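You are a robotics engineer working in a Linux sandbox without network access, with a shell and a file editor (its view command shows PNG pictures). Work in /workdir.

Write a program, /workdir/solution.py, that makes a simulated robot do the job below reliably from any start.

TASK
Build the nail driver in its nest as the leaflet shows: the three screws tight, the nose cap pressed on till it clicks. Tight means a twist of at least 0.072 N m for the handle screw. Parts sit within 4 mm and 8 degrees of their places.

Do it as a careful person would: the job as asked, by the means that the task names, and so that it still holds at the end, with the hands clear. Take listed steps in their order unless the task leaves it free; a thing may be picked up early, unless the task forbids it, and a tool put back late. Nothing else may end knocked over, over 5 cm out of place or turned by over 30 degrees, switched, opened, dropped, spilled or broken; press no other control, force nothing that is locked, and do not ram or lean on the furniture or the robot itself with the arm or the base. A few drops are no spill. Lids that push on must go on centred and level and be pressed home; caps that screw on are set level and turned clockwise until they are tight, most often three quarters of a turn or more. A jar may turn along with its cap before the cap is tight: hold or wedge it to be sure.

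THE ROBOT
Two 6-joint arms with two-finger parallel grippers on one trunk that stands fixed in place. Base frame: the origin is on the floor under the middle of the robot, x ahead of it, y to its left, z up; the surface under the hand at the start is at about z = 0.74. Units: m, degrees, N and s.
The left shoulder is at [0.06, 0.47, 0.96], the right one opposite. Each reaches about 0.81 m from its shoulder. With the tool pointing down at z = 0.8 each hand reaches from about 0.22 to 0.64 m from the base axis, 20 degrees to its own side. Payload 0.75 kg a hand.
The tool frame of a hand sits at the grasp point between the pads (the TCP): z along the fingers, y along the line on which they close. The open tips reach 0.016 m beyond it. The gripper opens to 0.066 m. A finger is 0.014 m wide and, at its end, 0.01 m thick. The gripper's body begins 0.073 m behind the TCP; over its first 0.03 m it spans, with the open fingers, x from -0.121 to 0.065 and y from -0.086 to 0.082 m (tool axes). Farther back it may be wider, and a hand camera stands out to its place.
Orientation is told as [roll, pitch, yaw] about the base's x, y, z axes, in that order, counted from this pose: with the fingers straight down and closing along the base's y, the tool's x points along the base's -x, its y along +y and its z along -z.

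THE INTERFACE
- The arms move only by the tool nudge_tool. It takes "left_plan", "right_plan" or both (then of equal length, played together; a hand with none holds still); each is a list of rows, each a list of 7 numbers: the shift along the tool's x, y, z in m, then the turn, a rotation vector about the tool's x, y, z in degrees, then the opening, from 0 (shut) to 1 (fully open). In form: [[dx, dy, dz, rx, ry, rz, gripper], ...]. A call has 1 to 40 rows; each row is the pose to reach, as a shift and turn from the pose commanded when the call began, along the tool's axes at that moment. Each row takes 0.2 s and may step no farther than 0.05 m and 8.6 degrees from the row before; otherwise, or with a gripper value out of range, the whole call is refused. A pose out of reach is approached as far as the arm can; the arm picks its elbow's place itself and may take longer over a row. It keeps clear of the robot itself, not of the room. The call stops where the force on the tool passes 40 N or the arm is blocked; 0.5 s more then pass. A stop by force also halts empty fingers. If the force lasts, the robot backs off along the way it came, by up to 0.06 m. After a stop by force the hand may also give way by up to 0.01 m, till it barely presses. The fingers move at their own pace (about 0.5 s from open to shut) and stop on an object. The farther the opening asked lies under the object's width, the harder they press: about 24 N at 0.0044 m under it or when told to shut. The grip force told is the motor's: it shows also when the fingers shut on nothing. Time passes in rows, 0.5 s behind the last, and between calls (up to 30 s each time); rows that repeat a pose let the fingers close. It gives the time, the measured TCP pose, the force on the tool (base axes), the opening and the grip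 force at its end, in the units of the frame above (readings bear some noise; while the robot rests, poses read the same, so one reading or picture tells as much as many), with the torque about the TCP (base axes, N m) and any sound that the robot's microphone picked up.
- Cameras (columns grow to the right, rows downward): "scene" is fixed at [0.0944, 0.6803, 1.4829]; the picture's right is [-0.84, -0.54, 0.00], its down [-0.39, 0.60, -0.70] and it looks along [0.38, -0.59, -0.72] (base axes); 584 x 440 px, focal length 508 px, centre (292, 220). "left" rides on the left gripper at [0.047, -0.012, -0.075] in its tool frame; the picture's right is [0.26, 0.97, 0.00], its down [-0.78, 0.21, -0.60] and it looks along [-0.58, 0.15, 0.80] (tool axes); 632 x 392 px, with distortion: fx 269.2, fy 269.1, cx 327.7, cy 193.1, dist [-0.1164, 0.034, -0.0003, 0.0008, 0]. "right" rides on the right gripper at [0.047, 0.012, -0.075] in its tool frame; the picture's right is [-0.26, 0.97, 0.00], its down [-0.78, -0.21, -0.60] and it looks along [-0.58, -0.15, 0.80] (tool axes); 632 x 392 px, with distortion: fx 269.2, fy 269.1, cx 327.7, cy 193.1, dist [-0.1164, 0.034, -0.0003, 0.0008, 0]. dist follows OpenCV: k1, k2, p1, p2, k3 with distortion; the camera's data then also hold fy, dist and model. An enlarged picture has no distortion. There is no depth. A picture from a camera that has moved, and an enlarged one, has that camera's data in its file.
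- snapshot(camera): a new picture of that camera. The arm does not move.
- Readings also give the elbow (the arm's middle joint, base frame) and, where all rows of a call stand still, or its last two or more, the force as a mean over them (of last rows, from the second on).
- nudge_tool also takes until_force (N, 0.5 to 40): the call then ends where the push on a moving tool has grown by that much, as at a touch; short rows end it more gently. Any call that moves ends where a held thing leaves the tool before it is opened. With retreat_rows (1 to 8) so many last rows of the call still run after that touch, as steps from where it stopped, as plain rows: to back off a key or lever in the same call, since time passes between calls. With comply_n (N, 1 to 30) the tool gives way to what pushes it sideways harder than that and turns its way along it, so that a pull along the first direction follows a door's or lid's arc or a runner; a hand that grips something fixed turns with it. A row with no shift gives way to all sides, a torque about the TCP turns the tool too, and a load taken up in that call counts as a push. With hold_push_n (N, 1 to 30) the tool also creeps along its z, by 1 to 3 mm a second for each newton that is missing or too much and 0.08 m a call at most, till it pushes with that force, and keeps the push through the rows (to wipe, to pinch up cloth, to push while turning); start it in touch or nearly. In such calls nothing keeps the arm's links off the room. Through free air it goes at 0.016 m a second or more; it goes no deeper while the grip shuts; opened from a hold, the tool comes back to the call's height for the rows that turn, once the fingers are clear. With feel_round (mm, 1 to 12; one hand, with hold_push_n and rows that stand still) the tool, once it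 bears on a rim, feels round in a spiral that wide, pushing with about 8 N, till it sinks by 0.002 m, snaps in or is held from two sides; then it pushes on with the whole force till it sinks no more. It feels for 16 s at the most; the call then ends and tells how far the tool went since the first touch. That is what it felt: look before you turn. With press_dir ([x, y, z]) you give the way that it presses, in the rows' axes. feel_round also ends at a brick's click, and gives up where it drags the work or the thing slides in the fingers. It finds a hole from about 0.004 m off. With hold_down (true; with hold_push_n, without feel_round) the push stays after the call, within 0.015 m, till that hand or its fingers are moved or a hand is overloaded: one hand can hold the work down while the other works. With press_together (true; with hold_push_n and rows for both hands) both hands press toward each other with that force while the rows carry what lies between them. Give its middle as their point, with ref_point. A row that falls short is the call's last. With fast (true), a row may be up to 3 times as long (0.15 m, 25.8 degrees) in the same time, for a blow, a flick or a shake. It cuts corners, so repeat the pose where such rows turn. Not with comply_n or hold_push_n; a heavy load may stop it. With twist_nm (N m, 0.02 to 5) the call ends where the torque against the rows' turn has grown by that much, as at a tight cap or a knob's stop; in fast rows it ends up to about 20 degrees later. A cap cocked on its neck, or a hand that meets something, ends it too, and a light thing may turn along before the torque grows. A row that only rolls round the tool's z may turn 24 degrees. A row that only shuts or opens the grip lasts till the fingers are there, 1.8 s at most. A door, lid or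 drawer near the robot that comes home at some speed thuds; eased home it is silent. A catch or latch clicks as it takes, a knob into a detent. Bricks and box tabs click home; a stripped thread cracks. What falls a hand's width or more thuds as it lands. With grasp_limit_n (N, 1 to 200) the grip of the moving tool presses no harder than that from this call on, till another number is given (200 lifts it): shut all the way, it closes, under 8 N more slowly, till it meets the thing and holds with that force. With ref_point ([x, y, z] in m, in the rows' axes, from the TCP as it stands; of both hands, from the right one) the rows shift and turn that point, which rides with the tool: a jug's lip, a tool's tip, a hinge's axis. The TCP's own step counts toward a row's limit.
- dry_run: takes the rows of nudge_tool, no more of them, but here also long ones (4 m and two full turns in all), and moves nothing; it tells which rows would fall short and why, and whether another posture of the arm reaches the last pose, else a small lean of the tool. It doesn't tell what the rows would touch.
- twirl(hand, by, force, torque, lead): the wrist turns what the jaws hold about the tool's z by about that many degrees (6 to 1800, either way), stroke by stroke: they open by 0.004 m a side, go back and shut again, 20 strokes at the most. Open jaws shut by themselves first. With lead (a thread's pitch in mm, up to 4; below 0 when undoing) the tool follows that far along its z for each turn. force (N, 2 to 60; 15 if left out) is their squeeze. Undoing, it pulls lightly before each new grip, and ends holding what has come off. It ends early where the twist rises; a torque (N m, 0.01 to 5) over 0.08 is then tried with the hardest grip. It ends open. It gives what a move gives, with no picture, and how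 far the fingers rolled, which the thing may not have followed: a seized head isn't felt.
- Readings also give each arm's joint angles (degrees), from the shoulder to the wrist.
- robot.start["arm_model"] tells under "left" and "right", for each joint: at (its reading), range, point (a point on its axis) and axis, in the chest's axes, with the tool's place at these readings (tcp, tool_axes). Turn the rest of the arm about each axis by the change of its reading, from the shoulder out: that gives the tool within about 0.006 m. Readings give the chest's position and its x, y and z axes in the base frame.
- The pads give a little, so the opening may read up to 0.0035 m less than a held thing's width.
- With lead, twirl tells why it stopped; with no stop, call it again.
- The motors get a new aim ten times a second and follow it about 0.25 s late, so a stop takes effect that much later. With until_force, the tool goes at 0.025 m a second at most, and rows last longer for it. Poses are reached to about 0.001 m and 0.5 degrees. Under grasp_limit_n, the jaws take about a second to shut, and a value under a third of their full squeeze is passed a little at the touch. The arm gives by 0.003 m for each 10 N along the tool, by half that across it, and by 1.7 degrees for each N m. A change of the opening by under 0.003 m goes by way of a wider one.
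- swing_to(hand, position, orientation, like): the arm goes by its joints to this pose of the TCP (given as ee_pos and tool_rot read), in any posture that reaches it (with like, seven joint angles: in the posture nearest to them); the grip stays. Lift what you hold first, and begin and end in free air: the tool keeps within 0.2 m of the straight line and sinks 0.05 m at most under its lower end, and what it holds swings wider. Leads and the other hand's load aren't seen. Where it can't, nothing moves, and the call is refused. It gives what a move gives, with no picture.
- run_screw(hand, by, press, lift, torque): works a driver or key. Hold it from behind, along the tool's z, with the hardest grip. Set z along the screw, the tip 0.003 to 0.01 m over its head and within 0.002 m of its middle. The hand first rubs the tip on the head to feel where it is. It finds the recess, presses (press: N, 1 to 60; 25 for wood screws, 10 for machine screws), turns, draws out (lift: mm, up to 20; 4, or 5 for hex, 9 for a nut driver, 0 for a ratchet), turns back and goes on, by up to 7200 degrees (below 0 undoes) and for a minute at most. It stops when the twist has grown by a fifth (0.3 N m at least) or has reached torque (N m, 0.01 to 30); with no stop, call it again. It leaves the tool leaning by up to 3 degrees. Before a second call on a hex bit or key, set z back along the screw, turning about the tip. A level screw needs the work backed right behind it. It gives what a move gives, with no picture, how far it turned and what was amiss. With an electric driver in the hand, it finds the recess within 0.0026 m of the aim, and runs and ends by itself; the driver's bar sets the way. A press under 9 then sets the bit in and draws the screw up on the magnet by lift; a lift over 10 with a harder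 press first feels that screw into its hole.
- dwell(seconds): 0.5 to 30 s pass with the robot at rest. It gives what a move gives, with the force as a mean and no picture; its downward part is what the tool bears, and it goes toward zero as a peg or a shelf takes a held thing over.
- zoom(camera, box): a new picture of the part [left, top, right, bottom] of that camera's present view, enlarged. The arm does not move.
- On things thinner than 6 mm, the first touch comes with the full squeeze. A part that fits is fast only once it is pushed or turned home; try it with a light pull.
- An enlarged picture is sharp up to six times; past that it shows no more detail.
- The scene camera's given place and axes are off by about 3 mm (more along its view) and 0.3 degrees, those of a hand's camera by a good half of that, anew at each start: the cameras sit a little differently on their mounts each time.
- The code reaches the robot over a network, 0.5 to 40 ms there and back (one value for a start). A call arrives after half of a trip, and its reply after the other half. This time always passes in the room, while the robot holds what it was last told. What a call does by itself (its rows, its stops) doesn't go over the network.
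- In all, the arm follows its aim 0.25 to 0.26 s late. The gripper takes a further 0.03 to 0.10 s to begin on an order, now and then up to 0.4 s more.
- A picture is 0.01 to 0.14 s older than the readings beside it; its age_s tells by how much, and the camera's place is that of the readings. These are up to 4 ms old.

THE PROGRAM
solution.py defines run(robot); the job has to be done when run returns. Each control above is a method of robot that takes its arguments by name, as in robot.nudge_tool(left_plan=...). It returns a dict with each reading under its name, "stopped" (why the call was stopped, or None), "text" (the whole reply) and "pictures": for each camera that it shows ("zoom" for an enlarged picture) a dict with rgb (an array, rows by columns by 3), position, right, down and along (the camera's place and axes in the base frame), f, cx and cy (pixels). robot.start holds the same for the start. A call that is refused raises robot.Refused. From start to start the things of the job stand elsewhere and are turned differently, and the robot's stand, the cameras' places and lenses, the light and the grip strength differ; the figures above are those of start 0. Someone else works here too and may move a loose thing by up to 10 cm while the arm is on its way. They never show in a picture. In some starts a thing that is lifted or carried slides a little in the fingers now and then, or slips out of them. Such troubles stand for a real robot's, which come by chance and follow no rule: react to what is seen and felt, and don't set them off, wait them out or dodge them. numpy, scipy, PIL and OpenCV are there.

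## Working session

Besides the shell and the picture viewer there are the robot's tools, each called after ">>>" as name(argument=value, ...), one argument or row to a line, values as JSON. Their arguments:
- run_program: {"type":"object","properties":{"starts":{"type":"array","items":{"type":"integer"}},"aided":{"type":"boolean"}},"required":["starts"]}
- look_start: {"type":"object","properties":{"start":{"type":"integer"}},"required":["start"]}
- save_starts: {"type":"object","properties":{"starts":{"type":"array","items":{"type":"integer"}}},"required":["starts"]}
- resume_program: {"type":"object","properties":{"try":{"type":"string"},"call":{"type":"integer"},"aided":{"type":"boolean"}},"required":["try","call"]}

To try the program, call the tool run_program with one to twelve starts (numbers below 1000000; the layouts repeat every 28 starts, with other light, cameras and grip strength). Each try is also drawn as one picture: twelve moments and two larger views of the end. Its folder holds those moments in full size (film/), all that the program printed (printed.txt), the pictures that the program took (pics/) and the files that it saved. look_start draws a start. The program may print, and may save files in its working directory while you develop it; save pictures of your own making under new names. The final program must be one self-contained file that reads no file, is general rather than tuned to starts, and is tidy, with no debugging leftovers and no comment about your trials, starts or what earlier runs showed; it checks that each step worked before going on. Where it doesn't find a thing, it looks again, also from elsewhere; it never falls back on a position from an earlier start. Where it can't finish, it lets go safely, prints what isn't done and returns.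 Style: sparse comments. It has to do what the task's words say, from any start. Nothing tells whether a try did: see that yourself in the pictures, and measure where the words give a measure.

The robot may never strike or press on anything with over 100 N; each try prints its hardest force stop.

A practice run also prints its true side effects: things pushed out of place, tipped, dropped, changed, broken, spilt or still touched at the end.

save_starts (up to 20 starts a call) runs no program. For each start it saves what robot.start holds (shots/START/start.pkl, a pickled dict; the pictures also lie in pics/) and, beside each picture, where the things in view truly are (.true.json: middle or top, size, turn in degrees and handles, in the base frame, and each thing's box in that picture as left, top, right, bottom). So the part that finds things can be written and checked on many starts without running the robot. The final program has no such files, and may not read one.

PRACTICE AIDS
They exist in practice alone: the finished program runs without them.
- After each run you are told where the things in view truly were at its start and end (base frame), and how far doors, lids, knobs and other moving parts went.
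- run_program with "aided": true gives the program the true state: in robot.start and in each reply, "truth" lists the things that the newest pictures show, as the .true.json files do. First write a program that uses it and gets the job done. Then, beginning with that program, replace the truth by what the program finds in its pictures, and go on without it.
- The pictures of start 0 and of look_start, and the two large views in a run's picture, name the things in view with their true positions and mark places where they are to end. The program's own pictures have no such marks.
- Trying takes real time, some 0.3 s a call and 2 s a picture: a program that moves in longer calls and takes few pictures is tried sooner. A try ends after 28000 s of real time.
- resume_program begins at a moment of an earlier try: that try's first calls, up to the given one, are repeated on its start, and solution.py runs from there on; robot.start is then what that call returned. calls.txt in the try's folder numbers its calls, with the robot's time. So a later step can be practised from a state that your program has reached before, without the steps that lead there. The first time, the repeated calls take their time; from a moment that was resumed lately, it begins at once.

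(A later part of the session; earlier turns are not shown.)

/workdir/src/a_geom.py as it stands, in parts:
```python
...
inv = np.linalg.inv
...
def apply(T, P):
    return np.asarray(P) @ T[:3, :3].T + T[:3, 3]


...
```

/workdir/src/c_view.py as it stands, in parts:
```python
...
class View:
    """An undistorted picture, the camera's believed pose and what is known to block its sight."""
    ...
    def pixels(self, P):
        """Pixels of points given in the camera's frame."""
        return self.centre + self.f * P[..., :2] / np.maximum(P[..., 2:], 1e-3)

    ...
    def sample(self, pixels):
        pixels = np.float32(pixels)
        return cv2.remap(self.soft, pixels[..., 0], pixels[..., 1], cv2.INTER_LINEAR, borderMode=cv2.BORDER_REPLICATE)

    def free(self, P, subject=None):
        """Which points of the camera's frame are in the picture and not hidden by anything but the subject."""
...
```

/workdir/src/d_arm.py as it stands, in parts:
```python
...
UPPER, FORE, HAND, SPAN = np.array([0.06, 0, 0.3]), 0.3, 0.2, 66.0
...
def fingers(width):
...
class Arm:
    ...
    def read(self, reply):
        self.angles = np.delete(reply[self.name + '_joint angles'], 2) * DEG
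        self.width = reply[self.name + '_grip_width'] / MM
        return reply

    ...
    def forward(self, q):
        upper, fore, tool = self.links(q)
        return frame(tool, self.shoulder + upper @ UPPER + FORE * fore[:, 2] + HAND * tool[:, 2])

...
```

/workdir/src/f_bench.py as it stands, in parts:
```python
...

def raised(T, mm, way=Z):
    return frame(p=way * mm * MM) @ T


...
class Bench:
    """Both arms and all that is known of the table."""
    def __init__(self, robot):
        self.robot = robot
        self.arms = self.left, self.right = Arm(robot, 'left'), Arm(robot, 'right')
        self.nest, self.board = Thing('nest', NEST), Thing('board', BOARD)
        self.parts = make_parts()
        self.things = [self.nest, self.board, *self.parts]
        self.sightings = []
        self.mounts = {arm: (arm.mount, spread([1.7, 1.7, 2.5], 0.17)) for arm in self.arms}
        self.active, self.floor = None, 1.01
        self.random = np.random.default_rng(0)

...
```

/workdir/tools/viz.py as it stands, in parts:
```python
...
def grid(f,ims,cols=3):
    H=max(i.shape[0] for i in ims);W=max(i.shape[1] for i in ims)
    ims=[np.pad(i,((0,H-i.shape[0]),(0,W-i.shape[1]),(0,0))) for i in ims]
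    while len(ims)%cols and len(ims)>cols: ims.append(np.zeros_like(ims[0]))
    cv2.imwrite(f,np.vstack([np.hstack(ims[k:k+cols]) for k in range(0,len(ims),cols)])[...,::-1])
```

>>> run_program(
  starts=[29,30,31,32,35,36,39,43,44,49,52,55],
  aided=true,
)

```text
start 29: the program ran to its end; ended at 91 s after 48 calls; force stops 0; side effects: none; picture: runs/014_start29/film.png
truly, at the start (base frame, m): pegged handle half middle [0.424, 0.288, 0.751], turned -173.0 degrees; collared nail tube middle [0.596, -0.196, 0.762], turned 0.0 degrees; brass ram middle [0.537, -0.155, 0.757], turned -1.0 degrees; ram spring middle [0.537, -0.229, 0.757], turned -1.0 degrees; nylon buffer middle [0.536, -0.284, 0.759], turned -1.0 degrees; release button middle [0.326, 0.081, 0.747], turned 161.0 degrees; button spring middle [0.535, -0.329, 0.752], turned -1.0 degrees; drilled handle half middle [0.647, 0.244, 0.749], turned -37.0 degrees; handle screw middle [0.448, -0.169, 0.76], turned 127.0 degrees; handle screw middle [0.424, -0.063, 0.76], turned 92.0 degrees; handle screw middle [0.409, -0.26, 0.754], turned -64.0 degrees; chrome nose cap middle [0.595, -0.321, 0.759], turned -1.0 degrees; electric cross screwdriver middle [0.494, -0.422, 0.899], turned -107.0 degrees; way bar (green end pushed in: it drives in; red: o middle [0.49, -0.421, 0.848], slid to 0.005 (shut -0.005, open 0.005); screw stand middle [0.362, -0.335, 0.751], turned -90.0 degrees; electric cross screwdriver shaft middle [0.495, -0.422, 0.795], turned to -0.0 degrees (shut 0.0, open 360.0)
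truly, at the end (base frame, m): pegged handle half middle [0.424, 0.288, 0.751], turned -173.0 degrees; collared nail tube middle [0.596, -0.196, 0.762], turned 0.0 degrees; brass ram middle [0.537, -0.155, 0.757], turned -1.0 degrees; ram spring middle [0.537, -0.229, 0.757], turned -1.0 degrees; nylon buffer middle [0.536, -0.284, 0.759], turned -1.0 degrees; release button middle [0.326, 0.081, 0.747], turned 161.0 degrees; button spring middle [0.535, -0.329, 0.752], turned -1.0 degrees; drilled handle half middle [0.647, 0.244, 0.749], turned -37.0 degrees; handle screw middle [0.448, -0.169, 0.76], turned 127.0 degrees; handle screw middle [0.424, -0.063, 0.76], turned 92.0 degrees; handle screw middle [0.409, -0.26, 0.754], turned -64.0 degrees; chrome nose cap middle [0.595, -0.321, 0.759], turned -1.0 degrees; electric cross screwdriver middle [0.494, -0.422, 0.899], turned -107.0 degrees; way bar (green end pushed in: it drives in; red: o middle [0.49, -0.421, 0.848], slid to 0.005 (shut -0.005, open 0.005); cross screwdriver middle [0.58, -0.449, 0.837], turned -107.0 degrees; striker stand middle [0.442, 0.53, 0.76], turned -90.0 degrees
truly, parts that move: way bar (green end pushed in: it drives in; red: o slides from -5 (shut) to 5 (open) mm: 5 at the start, 5 to 5 on the way, 5 at the end; electric cross screwdriver shaft turns from 0 (shut) to 360 (open) degrees: -0 at the start, -0 to -0 on the way, -0 at the end

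start 30: the program ran to its end; ended at 83 s after 47 calls; force stops 0; side effects: none; picture: runs/014_start30/film.png
truly, at the start (base frame, m): pegged handle half middle [0.342, 0.15, 0.751], turned -94.0 degrees; collared nail tube middle [0.541, -0.202, 0.762], turned -17.0 degrees; brass ram middle [0.497, -0.145, 0.757], turned -17.0 degrees; ram spring middle [0.475, -0.216, 0.757], turned -17.0 degrees; nylon buffer middle [0.458, -0.269, 0.759], turned -17.0 degrees; release button middle [0.547, 0.256, 0.747], turned 104.0 degrees; button spring middle [0.445, -0.312, 0.752], turned -17.0 degrees; drilled handle half middle [0.508, 0.093, 0.749], turned -105.0 degrees; handle screw middle [0.334, -0.094, 0.76], turned -95.0 degrees; handle screw middle [0.303, -0.22, 0.754], turned 97.0 degrees; handle screw middle [0.353, -0.034, 0.76], turned 18.0 degrees; chrome nose cap middle [0.505, -0.321, 0.759], turned -17.0 degrees; electric cross screwdriver middle [0.397, -0.429, 0.899], turned -100.0 degrees; way bar (green end pushed in: it drives in; red: o middle [0.392, -0.428, 0.848], slid to 0.005 (shut -0.005, open 0.005); cross screwdriver middle [0.485, -0.445, 0.837], turned -100.0 degrees; screwdriver block middle [0.442, -0.437, 0.775], turned -100.0 degrees
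truly, at the end (base frame, m): pegged handle half middle [0.342, 0.15, 0.751], turned -94.0 degrees; collared nail tube middle [0.541, -0.202, 0.762], turned -17.0 degrees; brass ram middle [0.497, -0.145, 0.757], turned -17.0 degrees; ram spring middle [0.475, -0.216, 0.757], turned -17.0 degrees; nylon buffer middle [0.458, -0.269, 0.759], turned -17.0 degrees; release button middle [0.547, 0.256, 0.747], turned 104.0 degrees; button spring middle [0.445, -0.312, 0.752], turned -17.0 degrees; drilled handle half middle [0.508, 0.093, 0.749], turned -105.0 degrees; handle screw middle [0.334, -0.094, 0.76], turned -95.0 degrees; handle screw middle [0.303, -0.22, 0.754], turned 97.0 degrees; handle screw middle [0.353, -0.034, 0.76], turned 18.0 degrees; chrome nose cap middle [0.505, -0.321, 0.759], turned -17.0 degrees; electric cross screwdriver middle [0.397, -0.429, 0.899], turned -100.0 degrees; rusty striker middle [0.392, 0.53, 0.792], turned -90.0 degrees; cross screwdriver middle [0.485, -0.445, 0.837], turned -100.0 degrees; striker stand middle [0.392, 0.53, 0.76], turned -90.0 degrees
truly, parts that move: way bar (green end pushed in: it drives in; red: o slides from -5 (shut) to 5 (open) mm: 5 at the start, 5 to 5 on the way, 5 at the end; electric cross screwdriver shaft turns from 0 (shut) to 360 (open) degrees: -0 at the start, -0 to -0 on the way, -0 at the end

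start 31: the program ran to its end; ended at 96 s after 49 calls; force stops 0; side effects: none; picture: runs/014_start31/film.png
truly, at the start (base frame, m): pegged handle half middle [0.374, 0.23, 0.751], turned -128.0 degrees; collared nail tube middle [0.611, -0.11, 0.762], turned -14.0 degrees; brass ram middle [0.564, -0.056, 0.757], turned -15.0 degrees; ram spring middle [0.545, -0.128, 0.757], turned -15.0 degrees; nylon buffer middle [0.531, -0.181, 0.759], turned -15.0 degrees; release button middle [0.521, 0.062, 0.747], turned -110.0 degrees; button spring middle [0.52, -0.225, 0.752], turned -15.0 degrees; drilled handle half middle [0.588, 0.219, 0.749], turned -161.0 degrees; handle screw middle [0.631, -0.311, 0.754], turned -4.0 degrees; handle screw middle [0.372, -0.297, 0.754], turned 69.0 degrees; handle screw middle [0.391, -0.17, 0.754], turned -54.0 degrees; chrome nose cap middle [0.58, -0.231, 0.759], turned -14.0 degrees; electric cross screwdriver middle [0.437, -0.372, 0.899], turned -90.0 degrees; way bar (green end pushed in: it drives in; red: o middle [0.433, -0.372, 0.848], slid to 0.005 (shut -0.005, open 0.005); cross screwdriver middle [0.527, -0.372, 0.837], turned -90.0 degrees; electric cross screwdriver shaft middle [0.438, -0.372, 0.795], turned to -0.0 degrees (shut 0.0, open 360.0)
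truly, at the end (base frame, m): pegged handle half middle [0.374, 0.23, 0.751], turned -128.0 degrees; collared nail tube middle [0.611, -0.11, 0.762], turned -14.0 degrees; brass ram middle [0.564, -0.056, 0.757], turned -15.0 degrees; ram spring middle [0.545, -0.128, 0.757], turned -15.0 degrees; nylon buffer middle [0.531, -0.181, 0.759], turned -15.0 degrees; release button middle [0.521, 0.062, 0.747], turned -110.0 degrees; button spring middle [0.52, -0.225, 0.752], turned -15.0 degrees; drilled handle half middle [0.588, 0.219, 0.749], turned -161.0 degrees; handle screw middle [0.631, -0.311, 0.754], turned -4.0 degrees; handle screw middle [0.372, -0.297, 0.754], turned 69.0 degrees; handle screw middle [0.391, -0.17, 0.754], turned -54.0 degrees; chrome nose cap middle [0.58, -0.231, 0.759], turned -14.0 degrees; electric cross screwdriver middle [0.437, -0.372, 0.899], turned -90.0 degrees; cross screwdriver middle [0.527, -0.372, 0.837], turned -90.0 degrees; rusty striker middle [0.442, 0.58, 0.792], turned -90.0 degrees; way bar (green end pushed in: it drives in; red: o middle [0.433, -0.372, 0.848], slid to 0.005 (shut -0.005, open 0.005)
truly, parts that move: way bar (green end pushed in: it drives in; red: o slides from -5 (shut) to 5 (open) mm: 5 at the start, 5 to 5 on the way, 5 at the end; electric cross screwdriver shaft turns from 0 (shut) to 360 (open) degrees: -0 at the start, -0 to -0 on the way, -0 at the end

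start 32: the program ran to its end; ended at 100 s after 49 calls; force stops 0; side effects: none; picture: runs/014_start32/film.png
truly, at the start (base frame, m): pegged handle half middle [0.322, 0.257, 0.751], turned -107.0 degrees; collared nail tube middle [0.573, -0.134, 0.762], turned -5.0 degrees; brass ram middle [0.518, -0.087, 0.757], turned -5.0 degrees; ram spring middle [0.511, -0.161, 0.757], turned -5.0 degrees; nylon buffer middle [0.506, -0.216, 0.759], turned -5.0 degrees; release button middle [0.563, 0.313, 0.747], turned -20.0 degrees; button spring middle [0.502, -0.261, 0.752], turned -5.0 degrees; drilled handle half middle [0.548, 0.144, 0.749], turned -88.0 degrees; handle screw middle [0.363, -0.014, 0.76], turned 102.0 degrees; handle screw middle [0.369, -0.059, 0.76], turned 86.0 degrees; handle screw middle [0.565, -0.395, 0.754], turned 46.0 degrees; chrome nose cap middle [0.562, -0.258, 0.759], turned -5.0 degrees; electric cross screwdriver middle [0.402, -0.374, 0.899], turned -108.0 degrees; way bar (green end pushed in: it drives in; red: o middle [0.397, -0.372, 0.848], slid to 0.005 (shut -0.005, open 0.005); cross screwdriver middle [0.487, -0.402, 0.837], turned -108.0 degrees; electric cross screwdriver shaft middle [0.402, -0.374, 0.795], turned to -0.0 degrees (shut 0.0, open 360.0)
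truly, at the end (base frame, m): pegged handle half middle [0.322, 0.257, 0.751], turned -107.0 degrees; collared nail tube middle [0.573, -0.134, 0.762], turned -5.0 degrees; brass ram middle [0.518, -0.087, 0.757], turned -5.0 degrees; ram spring middle [0.511, -0.161, 0.757], turned -5.0 degrees; nylon buffer middle [0.506, -0.216, 0.759], turned -5.0 degrees; release button middle [0.563, 0.313, 0.747], turned -20.0 degrees; button spring middle [0.502, -0.261, 0.752], turned -5.0 degrees; drilled handle half middle [0.548, 0.144, 0.749], turned -88.0 degrees; handle screw middle [0.363, -0.014, 0.76], turned 102.0 degrees; handle screw middle [0.369, -0.059, 0.76], turned 86.0 degrees; handle screw middle [0.565, -0.395, 0.754], turned 46.0 degrees; chrome nose cap middle [0.562, -0.258, 0.759], turned -5.0 degrees; electric cross screwdriver middle [0.402, -0.374, 0.899], turned -108.0 degrees; cross screwdriver middle [0.487, -0.402, 0.837], turned -108.0 degrees; rusty striker middle [0.392, 0.58, 0.792], turned -90.0 degrees; way bar (green end pushed in: it drives in; red: o middle [0.397, -0.372, 0.848], slid to 0.005 (shut -0.005, open 0.005)
truly, parts that move: way bar (green end pushed in: it drives in; red: o slides from -5 (shut) to 5 (open) mm: 5 at the start, 5 to 5 on the way, 5 at the end; electric cross screwdriver shaft turns from 0 (shut) to 360 (open) degrees: -0 at the start, -0 to -0 on the way, -0 at the end

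start 35: the program ran to its end; ended at 83 s after 47 calls; force stops 0; side effects: none; picture: runs/014_start35/film.png
truly, at the start (base frame, m): pegged handle half middle [0.401, 0.24, 0.751], turned -156.0 degrees; collared nail tube middle [0.618, -0.177, 0.762], turned -6.0 degrees; brass ram middle [0.564, -0.13, 0.757], turned -6.0 degrees; ram spring middle [0.556, -0.204, 0.757], turned -6.0 degrees; nylon buffer middle [0.55, -0.258, 0.759], turned -6.0 degrees; release button middle [0.562, 0.045, 0.747], turned 49.0 degrees; button spring middle [0.545, -0.303, 0.752], turned -6.0 degrees; drilled handle half middle [0.621, 0.314, 0.749], turned 91.0 degrees; handle screw middle [0.423, -0.055, 0.76], turned -118.0 degrees; handle screw middle [0.383, -0.156, 0.76], turned 18.0 degrees; chrome nose cap middle [0.606, -0.301, 0.759], turned -6.0 degrees; electric cross screwdriver middle [0.508, -0.457, 0.899], turned -65.0 degrees; way bar (green end pushed in: it drives in; red: o middle [0.504, -0.459, 0.848], slid to 0.005 (shut -0.005, open 0.005); screw stand middle [0.362, -0.335, 0.751], turned -90.0 degrees; cross screwdriver middle [0.59, -0.419, 0.837], turned -65.0 degrees; screwdriver block middle [0.55, -0.438, 0.775], turned -65.0 degrees
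truly, at the end (base frame, m): pegged handle half middle [0.401, 0.24, 0.751], turned -156.0 degrees; collared nail tube middle [0.618, -0.177, 0.762], turned -6.0 degrees; brass ram middle [0.564, -0.13, 0.757], turned -6.0 degrees; ram spring middle [0.556, -0.204, 0.757], turned -6.0 degrees; nylon buffer middle [0.55, -0.258, 0.759], turned -6.0 degrees; release button middle [0.562, 0.045, 0.747], turned 49.0 degrees; button spring middle [0.545, -0.303, 0.752], turned -6.0 degrees; drilled handle half middle [0.621, 0.314, 0.749], turned 91.0 degrees; handle screw middle [0.423, -0.055, 0.76], turned -118.0 degrees; handle screw middle [0.311, -0.09, 0.754], turned -157.0 degrees; handle screw middle [0.383, -0.156, 0.76], turned 18.0 degrees; chrome nose cap middle [0.606, -0.301, 0.759], turned -6.0 degrees; electric cross screwdriver middle [0.508, -0.457, 0.899], turned -65.0 degrees; rusty striker middle [0.442, 0.53, 0.792], turned -90.0 degrees; cross screwdriver middle [0.59, -0.419, 0.837], turned -65.0 degrees; striker stand middle [0.442, 0.53, 0.76], turned -90.0 degrees
truly, parts that move: way bar (green end pushed in: it drives in; red: o slides from -5 (shut) to 5 (open) mm: 5 at the start, 5 to 5 on the way, 5 at the end; electric cross screwdriver shaft turns from 0 (shut) to 360 (open) degrees: -0 at the start, -0 to -0 on the way, -0 at the end

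start 36: the program ran to its end; ended at 92 s after 48 calls; force stops 0; side effects: none; picture: runs/014_start36/film.png
truly, at the start (base frame, m): pegged handle half middle [0.407, 0.386, 0.751], turned -132.0 degrees; collared nail tube middle [0.552, -0.038, 0.762], turned -9.0 degrees; brass ram middle [0.5, 0.011, 0.757], turned -9.0 degrees; ram spring middle [0.489, -0.062, 0.757], turned -9.0 degrees; nylon buffer middle [0.48, -0.116, 0.759], turned -9.0 degrees; release button middle [0.61, 0.126, 0.747], turned 68.0 degrees; button spring middle [0.473, -0.161, 0.752], turned -9.0 degrees; drilled handle half middle [0.353, 0.18, 0.749], turned -34.0 degrees; handle screw middle [0.399, -0.187, 0.754], turned 170.0 degrees; handle screw middle [0.356, -0.013, 0.76], turned -164.0 degrees; chrome nose cap middle [0.533, -0.161, 0.759], turned -9.0 degrees; electric cross screwdriver middle [0.441, -0.34, 0.899], turned -83.0 degrees; screw stand middle [0.312, -0.235, 0.751], turned -90.0 degrees; way bar (green end pushed in: it drives in; red: o middle [0.437, -0.341, 0.848], slid to 0.005 (shut -0.005, open 0.005); works board middle [0.519, -0.071, 0.749], turned -99.0 degrees; screwdriver block middle [0.487, -0.335, 0.775], turned -83.0 degrees
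truly, at the end (base frame, m): pegged handle half middle [0.407, 0.386, 0.751], turned -132.0 degrees; collared nail tube middle [0.552, -0.038, 0.762], turned -9.0 degrees; brass ram middle [0.5, 0.011, 0.757], turned -9.0 degrees; ram spring middle [0.489, -0.062, 0.757], turned -9.0 degrees; nylon buffer middle [0.48, -0.116, 0.759], turned -9.0 degrees; release button middle [0.61, 0.126, 0.747], turned 68.0 degrees; button spring middle [0.473, -0.161, 0.752], turned -9.0 degrees; drilled handle half middle [0.353, 0.18, 0.749], turned -34.0 degrees; handle screw middle [0.399, -0.187, 0.754], turned 170.0 degrees; handle screw middle [0.265, -0.04, 0.754], turned 0.0 degrees; handle screw middle [0.356, -0.013, 0.76], turned -164.0 degrees; chrome nose cap middle [0.533, -0.161, 0.759], turned -9.0 degrees; electric cross screwdriver middle [0.441, -0.34, 0.899], turned -83.0 degrees; cross screwdriver middle [0.531, -0.33, 0.837], turned -83.0 degrees; way bar (green end pushed in: it drives in; red: o middle [0.437, -0.341, 0.848], slid to 0.005 (shut -0.005, open 0.005); rusty striker middle [0.392, 0.63, 0.792], turned -90.0 degrees
truly, parts that move: way bar (green end pushed in: it drives in; red: o slides from -5 (shut) to 5 (open) mm: 5 at the start, 5 to 5 on the way, 5 at the end; electric cross screwdriver shaft turns from 0 (shut) to 360 (open) degrees: -0 at the start, -0 to -0 on the way, -0 at the end

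start 39: the program ran to its end; ended at 86 s after 47 calls; force stops 0; side effects: none; picture: runs/014_start39/film.png
truly, at the start (base frame, m): pegged handle half middle [0.368, 0.058, 0.751], turned 8.0 degrees; collared nail tube middle [0.563, -0.238, 0.762], turned 0.0 degrees; brass ram middle [0.504, -0.197, 0.757], turned 0.0 degrees; ram spring middle [0.504, -0.271, 0.757], turned 0.0 degrees; nylon buffer middle [0.504, -0.326, 0.759], turned 0.0 degrees; release button middle [0.542, -0.11, 0.747], turned -146.0 degrees; button spring middle [0.504, -0.371, 0.752], turned 0.0 degrees; drilled handle half middle [0.727, 0.127, 0.749], turned 7.0 degrees; handle screw middle [0.371, -0.271, 0.754], turned -123.0 degrees; chrome nose cap middle [0.564, -0.362, 0.759], turned 0.0 degrees; electric cross screwdriver middle [0.443, -0.454, 0.899], turned -88.0 degrees; way bar (green end pushed in: it drives in; red: o middle [0.439, -0.454, 0.848], slid to 0.005 (shut -0.005, open 0.005); cross screwdriver middle [0.533, -0.45, 0.837], turned -88.0 degrees; electric cross screwdriver shaft middle [0.444, -0.454, 0.795], turned to -0.0 degrees (shut 0.0, open 360.0); screwdriver block middle [0.49, -0.452, 0.775], turned -88.0 degrees; screw stand middle [0.312, -0.385, 0.751], turned -90.0 degrees
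truly, at the end (base frame, m): pegged handle half middle [0.368, 0.058, 0.751], turned 8.0 degrees; collared nail tube middle [0.563, -0.238, 0.762], turned 0.0 degrees; brass ram middle [0.504, -0.197, 0.757], turned 0.0 degrees; ram spring middle [0.504, -0.271, 0.757], turned 0.0 degrees; nylon buffer middle [0.504, -0.326, 0.759], turned 0.0 degrees; release button middle [0.542, -0.11, 0.747], turned -146.0 degrees; button spring middle [0.504, -0.371, 0.752], turned 0.0 degrees; drilled handle half middle [0.727, 0.127, 0.749], turned 7.0 degrees; handle screw middle [0.415, -0.095, 0.76], turned -40.0 degrees; handle screw middle [0.261, -0.031, 0.754], turned 42.0 degrees; handle screw middle [0.371, -0.271, 0.754], turned -123.0 degrees; chrome nose cap middle [0.564, -0.362, 0.759], turned 0.0 degrees; rusty striker middle [0.392, 0.48, 0.792], turned -90.0 degrees; electric cross screwdriver middle [0.443, -0.454, 0.899], turned -88.0 degrees; cross screwdriver middle [0.533, -0.45, 0.837], turned -88.0 degrees; striker stand middle [0.392, 0.48, 0.76], turned -90.0 degrees
truly, parts that move: way bar (green end pushed in: it drives in; red: o slides from -5 (shut) to 5 (open) mm: 5 at the start, 5 to 5 on the way, 5 at the end; electric cross screwdriver shaft turns from 0 (shut) to 360 (open) degrees: -0 at the start, -0 to -0 on the way, -0 at the end

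start 43: the program ran to its end; ended at 84 s after 47 calls; force stops 0; side effects: none; picture: runs/014_start43/film.png
truly, at the start (base frame, m): pegged handle half middle [0.423, 0.319, 0.751], turned -87.0 degrees; collared nail tube middle [0.599, -0.035, 0.762], turned -21.0 degrees; brass ram middle [0.559, 0.025, 0.757], turned -22.0 degrees; ram spring middle [0.532, -0.045, 0.757], turned -22.0 degrees; nylon buffer middle [0.511, -0.096, 0.759], turned -22.0 degrees; release button middle [0.585, 0.162, 0.747], turned -23.0 degrees; button spring middle [0.495, -0.138, 0.752], turned -22.0 degrees; drilled handle half middle [0.602, 0.312, 0.749], turned 1.0 degrees; handle screw middle [0.362, -0.067, 0.754], turned -51.0 degrees; handle screw middle [0.387, 0.219, 0.754], turned 100.0 degrees; handle screw middle [0.727, -0.21, 0.754], turned 65.0 degrees; chrome nose cap middle [0.554, -0.151, 0.759], turned -21.0 degrees; screw stand middle [0.362, -0.185, 0.751], turned -90.0 degrees; works board middle [0.56, -0.06, 0.749], turned -112.0 degrees; electric cross screwdriver middle [0.52, -0.314, 0.899], turned -58.0 degrees; way bar (green end pushed in: it drives in; red: o middle [0.516, -0.317, 0.848], slid to 0.005 (shut -0.005, open 0.005)
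truly, at the end (base frame, m): pegged handle half middle [0.423, 0.319, 0.751], turned -87.0 degrees; collared nail tube middle [0.599, -0.035, 0.762], turned -21.0 degrees; brass ram middle [0.559, 0.025, 0.757], turned -22.0 degrees; ram spring middle [0.532, -0.045, 0.757], turned -22.0 degrees; nylon buffer middle [0.511, -0.096, 0.759], turned -22.0 degrees; release button middle [0.585, 0.162, 0.747], turned -23.0 degrees; button spring middle [0.495, -0.138, 0.752], turned -22.0 degrees; drilled handle half middle [0.602, 0.312, 0.749], turned 1.0 degrees; handle screw middle [0.362, -0.067, 0.754], turned -51.0 degrees; handle screw middle [0.387, 0.219, 0.754], turned 100.0 degrees; handle screw middle [0.727, -0.21, 0.754], turned 65.0 degrees; chrome nose cap middle [0.554, -0.151, 0.759], turned -21.0 degrees; electric cross screwdriver middle [0.52, -0.314, 0.899], turned -58.0 degrees; cross screwdriver middle [0.597, -0.267, 0.837], turned -58.0 degrees; way bar (green end pushed in: it drives in; red: o middle [0.516, -0.317, 0.848], slid to 0.005 (shut -0.005, open 0.005); rusty striker middle [0.442, 0.68, 0.792], turned -90.0 degrees
truly, parts that move: way bar (green end pushed in: it drives in; red: o slides from -5 (shut) to 5 (open) mm: 5 at the start, 5 to 5 on the way, 5 at the end; electric cross screwdriver shaft turns from 0 (shut) to 360 (open) degrees: -0 at the start, -0 to -0 on the way, -0 at the end

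start 44: the program ran to its end; ended at 96 s after 49 calls; force stops 0; side effects: none; picture: runs/014_start44/film.png
truly, at the start (base frame, m): pegged handle half middle [0.326, 0.267, 0.751], turned -95.0 degrees; collared nail tube middle [0.528, -0.038, 0.762], turned 2.0 degrees; brass ram middle [0.468, 0.001, 0.757], turned 2.0 degrees; ram spring middle [0.471, -0.074, 0.757], turned 2.0 degrees; nylon buffer middle [0.473, -0.129, 0.759], turned 2.0 degrees; release button middle [0.341, -0.069, 0.747], turned -2.0 degrees; button spring middle [0.474, -0.174, 0.752], turned 2.0 degrees; drilled handle half middle [0.565, 0.378, 0.749], turned 78.0 degrees; handle screw middle [0.346, 0.115, 0.76], turned -14.0 degrees; handle screw middle [0.265, -0.085, 0.754], turned 61.0 degrees; handle screw middle [0.413, -0.137, 0.754], turned -158.0 degrees; chrome nose cap middle [0.534, -0.163, 0.759], turned 2.0 degrees; electric cross screwdriver middle [0.427, -0.266, 0.899], turned -91.0 degrees; way bar (green end pushed in: it drives in; red: o middle [0.422, -0.266, 0.848], slid to 0.005 (shut -0.005, open 0.005); screw stand middle [0.277, -0.166, 0.751], turned -95.0 degrees; cross screwdriver middle [0.517, -0.268, 0.837], turned -91.0 degrees
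truly, at the end (base frame, m): pegged handle half middle [0.326, 0.267, 0.751], turned -95.0 degrees; collared nail tube middle [0.528, -0.038, 0.762], turned 2.0 degrees; brass ram middle [0.468, 0.001, 0.757], turned 2.0 degrees; ram spring middle [0.471, -0.074, 0.757], turned 2.0 degrees; nylon buffer middle [0.473, -0.129, 0.759], turned 2.0 degrees; release button middle [0.341, -0.069, 0.747], turned -2.0 degrees; button spring middle [0.474, -0.174, 0.752], turned 2.0 degrees; drilled handle half middle [0.565, 0.378, 0.749], turned 78.0 degrees; handle screw middle [0.346, 0.115, 0.76], turned -14.0 degrees; handle screw middle [0.265, -0.085, 0.754], turned 61.0 degrees; handle screw middle [0.413, -0.137, 0.754], turned -158.0 degrees; chrome nose cap middle [0.534, -0.163, 0.759], turned 2.0 degrees; electric cross screwdriver middle [0.427, -0.266, 0.899], turned -91.0 degrees; cross screwdriver middle [0.517, -0.268, 0.837], turned -91.0 degrees; rusty striker middle [0.342, 0.68, 0.792], turned -90.0 degrees; striker stand middle [0.342, 0.68, 0.76], turned -90.0 degrees
truly, parts that move: way bar (green end pushed in: it drives in; red: o slides from -5 (shut) to 5 (open) mm: 5 at the start, 5 to 5 on the way, 5 at the end; electric cross screwdriver shaft turns from 0 (shut) to 360 (open) degrees: -0 at the start, -0 to -0 on the way, -0 at the end

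start 49: the program ran to its end; ended at 83 s after 47 calls; force stops 0; side effects: none; picture: runs/014_start49/film.png
truly, at the start (base frame, m): pegged handle half middle [0.531, 0.186, 0.751], turned -89.0 degrees; collared nail tube middle [0.626, -0.074, 0.762], turned -5.0 degrees; brass ram middle [0.571, -0.028, 0.757], turned -5.0 degrees; ram spring middle [0.565, -0.102, 0.757], turned -5.0 degrees; nylon buffer middle [0.56, -0.157, 0.759], turned -5.0 degrees; release button middle [0.469, -0.173, 0.747], turned -123.0 degrees; button spring middle [0.556, -0.202, 0.752], turned -5.0 degrees; drilled handle half middle [0.632, 0.379, 0.749], turned 157.0 degrees; handle screw middle [0.517, -0.023, 0.743], turned 88.0 degrees; handle screw middle [0.314, 0.04, 0.754], turned 116.0 degrees; handle screw middle [0.336, -0.069, 0.754], turned 135.0 degrees; chrome nose cap middle [0.616, -0.198, 0.759], turned -5.0 degrees; electric cross screwdriver middle [0.458, -0.291, 0.899], turned -94.0 degrees; way bar (green end pushed in: it drives in; red: o middle [0.454, -0.291, 0.848], slid to 0.005 (shut -0.005, open 0.005); screw stand middle [0.362, -0.185, 0.751], turned -90.0 degrees; cross screwdriver middle [0.548, -0.297, 0.837], turned -94.0 degrees
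truly, at the end (base frame, m): pegged handle half middle [0.531, 0.186, 0.751], turned -89.0 degrees; collared nail tube middle [0.626, -0.074, 0.762], turned -5.0 degrees; brass ram middle [0.571, -0.028, 0.757], turned -5.0 degrees; ram spring middle [0.565, -0.102, 0.757], turned -5.0 degrees; nylon buffer middle [0.56, -0.157, 0.759], turned -5.0 degrees; release button middle [0.469, -0.173, 0.747], turned -123.0 degrees; button spring middle [0.556, -0.202, 0.752], turned -5.0 degrees; drilled handle half middle [0.632, 0.379, 0.749], turned 157.0 degrees; handle screw middle [0.517, -0.023, 0.743], turned 88.0 degrees; handle screw middle [0.314, 0.04, 0.754], turned 116.0 degrees; handle screw middle [0.336, -0.069, 0.754], turned 135.0 degrees; chrome nose cap middle [0.616, -0.198, 0.759], turned -5.0 degrees; electric cross screwdriver middle [0.458, -0.291, 0.899], turned -94.0 degrees; cross screwdriver middle [0.548, -0.297, 0.837], turned -94.0 degrees; way bar (green end pushed in: it drives in; red: o middle [0.454, -0.291, 0.848], slid to 0.005 (shut -0.005, open 0.005); rusty striker middle [0.442, 0.68, 0.792], turned -90.0 degrees
truly, parts that move: way bar (green end pushed in: it drives in; red: o slides from -5 (shut) to 5 (open) mm: 5 at the start, 5 to 5 on the way, 5 at the end; electric cross screwdriver shaft turns from 0 (shut) to 360 (open) degrees: -0 at the start, -0 to -0 on the way, -0 at the end

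start 52: the program ran to its end; ended at 91 s after 48 calls; force stops 0; side effects: none; picture: runs/014_start52/film.png
truly, at the start (base frame, m): pegged handle half middle [0.303, 0.184, 0.751], turned -135.0 degrees; collared nail tube middle [0.519, -0.159, 0.762], turned 5.0 degrees; brass ram middle [0.457, -0.123, 0.757], turned 5.0 degrees; ram spring middle [0.464, -0.197, 0.757], turned 5.0 degrees; nylon buffer middle [0.468, -0.252, 0.759], turned 5.0 degrees; release button middle [0.428, 0.05, 0.747], turned -87.0 degrees; button spring middle [0.472, -0.297, 0.752], turned 5.0 degrees; drilled handle half middle [0.599, 0.269, 0.749], turned 120.0 degrees; handle screw middle [0.488, 0.01, 0.754], turned -74.0 degrees; handle screw middle [0.362, -0.056, 0.76], turned -157.0 degrees; handle screw middle [0.257, -0.401, 0.754], turned 141.0 degrees; chrome nose cap middle [0.531, -0.283, 0.759], turned 5.0 degrees; electric cross screwdriver middle [0.387, -0.406, 0.899], turned -77.0 degrees; cross screwdriver middle [0.475, -0.385, 0.837], turned -77.0 degrees; way bar (green end pushed in: it drives in; red: o middle [0.383, -0.407, 0.848], slid to 0.005 (shut -0.005, open 0.005); electric cross screwdriver shaft middle [0.388, -0.406, 0.795], turned to -0.0 degrees (shut 0.0, open 360.0)
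truly, at the end (base frame, m): pegged handle half middle [0.303, 0.184, 0.751], turned -135.0 degrees; collared nail tube middle [0.519, -0.159, 0.762], turned 5.0 degrees; brass ram middle [0.457, -0.123, 0.757], turned 5.0 degrees; ram spring middle [0.464, -0.197, 0.757], turned 5.0 degrees; nylon buffer middle [0.468, -0.252, 0.759], turned 5.0 degrees; release button middle [0.428, 0.05, 0.747], turned -87.0 degrees; button spring middle [0.472, -0.297, 0.752], turned 5.0 degrees; drilled handle half middle [0.599, 0.269, 0.749], turned 120.0 degrees; handle screw middle [0.488, 0.01, 0.754], turned -74.0 degrees; handle screw middle [0.362, -0.056, 0.76], turned -157.0 degrees; handle screw middle [0.257, -0.401, 0.754], turned 141.0 degrees; chrome nose cap middle [0.531, -0.283, 0.759], turned 5.0 degrees; electric cross screwdriver middle [0.387, -0.406, 0.899], turned -77.0 degrees; cross screwdriver middle [0.475, -0.385, 0.837], turned -77.0 degrees; rusty striker middle [0.342, 0.58, 0.792], turned -90.0 degrees; way bar (green end pushed in: it drives in; red: o middle [0.383, -0.407, 0.848], slid to 0.005 (shut -0.005, open 0.005)
truly, parts that move: way bar (green end pushed in: it drives in; red: o slides from -5 (shut) to 5 (open) mm: 5 at the start, 5 to 5 on the way, 5 at the end; electric cross screwdriver shaft turns from 0 (shut) to 360 (open) degrees: -0 at the start, -0 to -0 on the way, -0 at the end

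start 55: the program ran to its end; ended at 90 s after 48 calls; force stops 0; side effects: none; picture: runs/014_start55/film.png
truly, at the start (base frame, m): pegged handle half middle [0.358, 0.111, 0.751], turned -147.0 degrees; collared nail tube middle [0.611, -0.252, 0.762], turned -8.0 degrees; brass ram middle [0.559, -0.203, 0.757], turned -8.0 degrees; ram spring middle [0.548, -0.277, 0.757], turned -8.0 degrees; nylon buffer middle [0.54, -0.331, 0.759], turned -8.0 degrees; release button middle [0.43, -0.373, 0.747], turned -139.0 degrees; button spring middle [0.534, -0.376, 0.752], turned -8.0 degrees; drilled handle half middle [0.576, 0.002, 0.749], turned 178.0 degrees; handle screw middle [0.649, -0.102, 0.754], turned -127.0 degrees; handle screw middle [0.373, -0.286, 0.754], turned -98.0 degrees; handle screw middle [0.298, -0.097, 0.754], turned -17.0 degrees; chrome nose cap middle [0.594, -0.375, 0.759], turned -8.0 degrees; electric cross screwdriver middle [0.527, -0.469, 0.899], turned -92.0 degrees; screw stand middle [0.362, -0.385, 0.751], turned -90.0 degrees; way bar (green end pushed in: it drives in; red: o middle [0.522, -0.469, 0.848], slid to 0.005 (shut -0.005, open 0.005); electric cross screwdriver shaft middle [0.528, -0.469, 0.795], turned to -0.0 degrees (shut 0.0, open 360.0)
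truly, at the end (base frame, m): pegged handle half middle [0.358, 0.111, 0.751], turned -147.0 degrees; collared nail tube middle [0.611, -0.252, 0.762], turned -8.0 degrees; brass ram middle [0.559, -0.203, 0.757], turned -8.0 degrees; ram spring middle [0.548, -0.277, 0.757], turned -8.0 degrees; nylon buffer middle [0.54, -0.331, 0.759], turned -8.0 degrees; release button middle [0.43, -0.373, 0.747], turned -139.0 degrees; button spring middle [0.534, -0.376, 0.752], turned -8.0 degrees; drilled handle half middle [0.576, 0.002, 0.749], turned 178.0 degrees; handle screw middle [0.649, -0.102, 0.754], turned -127.0 degrees; handle screw middle [0.373, -0.286, 0.754], turned -98.0 degrees; handle screw middle [0.298, -0.097, 0.754], turned -17.0 degrees; chrome nose cap middle [0.594, -0.375, 0.759], turned -8.0 degrees; rusty striker middle [0.442, 0.48, 0.792], turned -90.0 degrees; electric cross screwdriver middle [0.527, -0.469, 0.899], turned -92.0 degrees; striker stand middle [0.442, 0.48, 0.76], turned -90.0 degrees; way bar (green end pushed in: it drives in; red: o middle [0.522, -0.469, 0.848], slid to 0.005 (shut -0.005, open 0.005)
truly, parts that move: way bar (green end pushed in: it drives in; red: o slides from -5 (shut) to 5 (open) mm: 5 at the start, 5 to 5 on the way, 5 at the end; electric cross screwdriver shaft turns from 0 (shut) to 360 (open) degrees: -0 at the start, -0 to -0 on the way, -0 at the end
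```

```bash
cd /workdir
cat > tools/sdev.py <<'E'
exec(open('/workdir/tools/dev.py').read())
class Stub:
    def __init__(s): s.start=pickle.load(open('/workdir/shots/0/start.pkl','rb'))
LOGS={int(f.split('start')[1].split('/')[0]):f for f in sorted(glob.glob('/workdir/runs/01[34]_start*/log.pkl'))}
def load(s):
    log=pickle.load(open(LOGS[s],'rb'));B=Bench(Stub());T={}
    for l in log:
        a=getattr(B,l['arm']);a.mount=l['mount'];p=l['pic']
        if p['rgb'].ndim<3: p['rgb']=cv2.imdecode(p['rgb'],1)
        B.shots.append(Shot(a,l['angles'],l['width'],p))
        for t in l['truth']:
            L=T.setdefault(t['name'],[])
            if not any(np.allclose(t['centre'],u['centre'],atol=.003) for u in L): L.append(t)
    return B,T
E
python3 - <<'E'
s=open('/workdir/src/f_bench.py').read()
s=s.replace("        self.sightings = []\n","        self.shots, self.sightings = [], []\n")
s=s.replace("def raised(","Shot = namedtuple('Shot', 'arm angles width picture')\n\n\ndef raised(").replace("0.92]))\n\n\nShot","0.92]))\nShot")
open('/workdir/src/f_bench.py','w').write(s)
E
cat > /tmp/t.py <<'E'
exec(open('tools/sdev.py').read())
def views(B): 
    out=[]
    for s in B.shots:
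        P=s.arm.forward(s.angles+s.arm.offsets);out.append(View(s.picture,P@s.arm.mount,[(fingers(s.width),P)]))
    return out
G=np.moveaxis(np.mgrid[.18:.9:.002,-.6:.56:.002],0,-1)
ims=[]
for s in (29,43,49,52):
    B,T=load(s);t=time.time();V=views(B);acc=0;n=0
    P=np.dstack([G,np.full(G.shape[:2],.745)]).reshape(-1,3)
    for v in V:
        C=apply(inv(v.pose),P);ok=v.free(C).reshape(G.shape[:2]);c=np.log(v.sample(v.pixels(C).reshape(*G.shape)))
        c=c-np.median(c[ok],axis=0)
        acc=acc+c*ok[...,None];n=n+ok
    m=acc/np.maximum(n,1)[...,None]
    ims.append(np.clip(np.exp(m)*[130,105,80],0,255).astype(np.uint8)[::-1,::-1]);print(time.time()-t)
    if s==29: cov=np.dstack([np.clip(n*30,0,255)]*3).astype(np.uint8)[::-1,::-1]
grid('/tmp/m.png',ims+[cov],2)
E
python3 /tmp/t.py
```

```text
2.842656135559082
2.0692970752716064
2.31984806060791
2.2439212799072266
```

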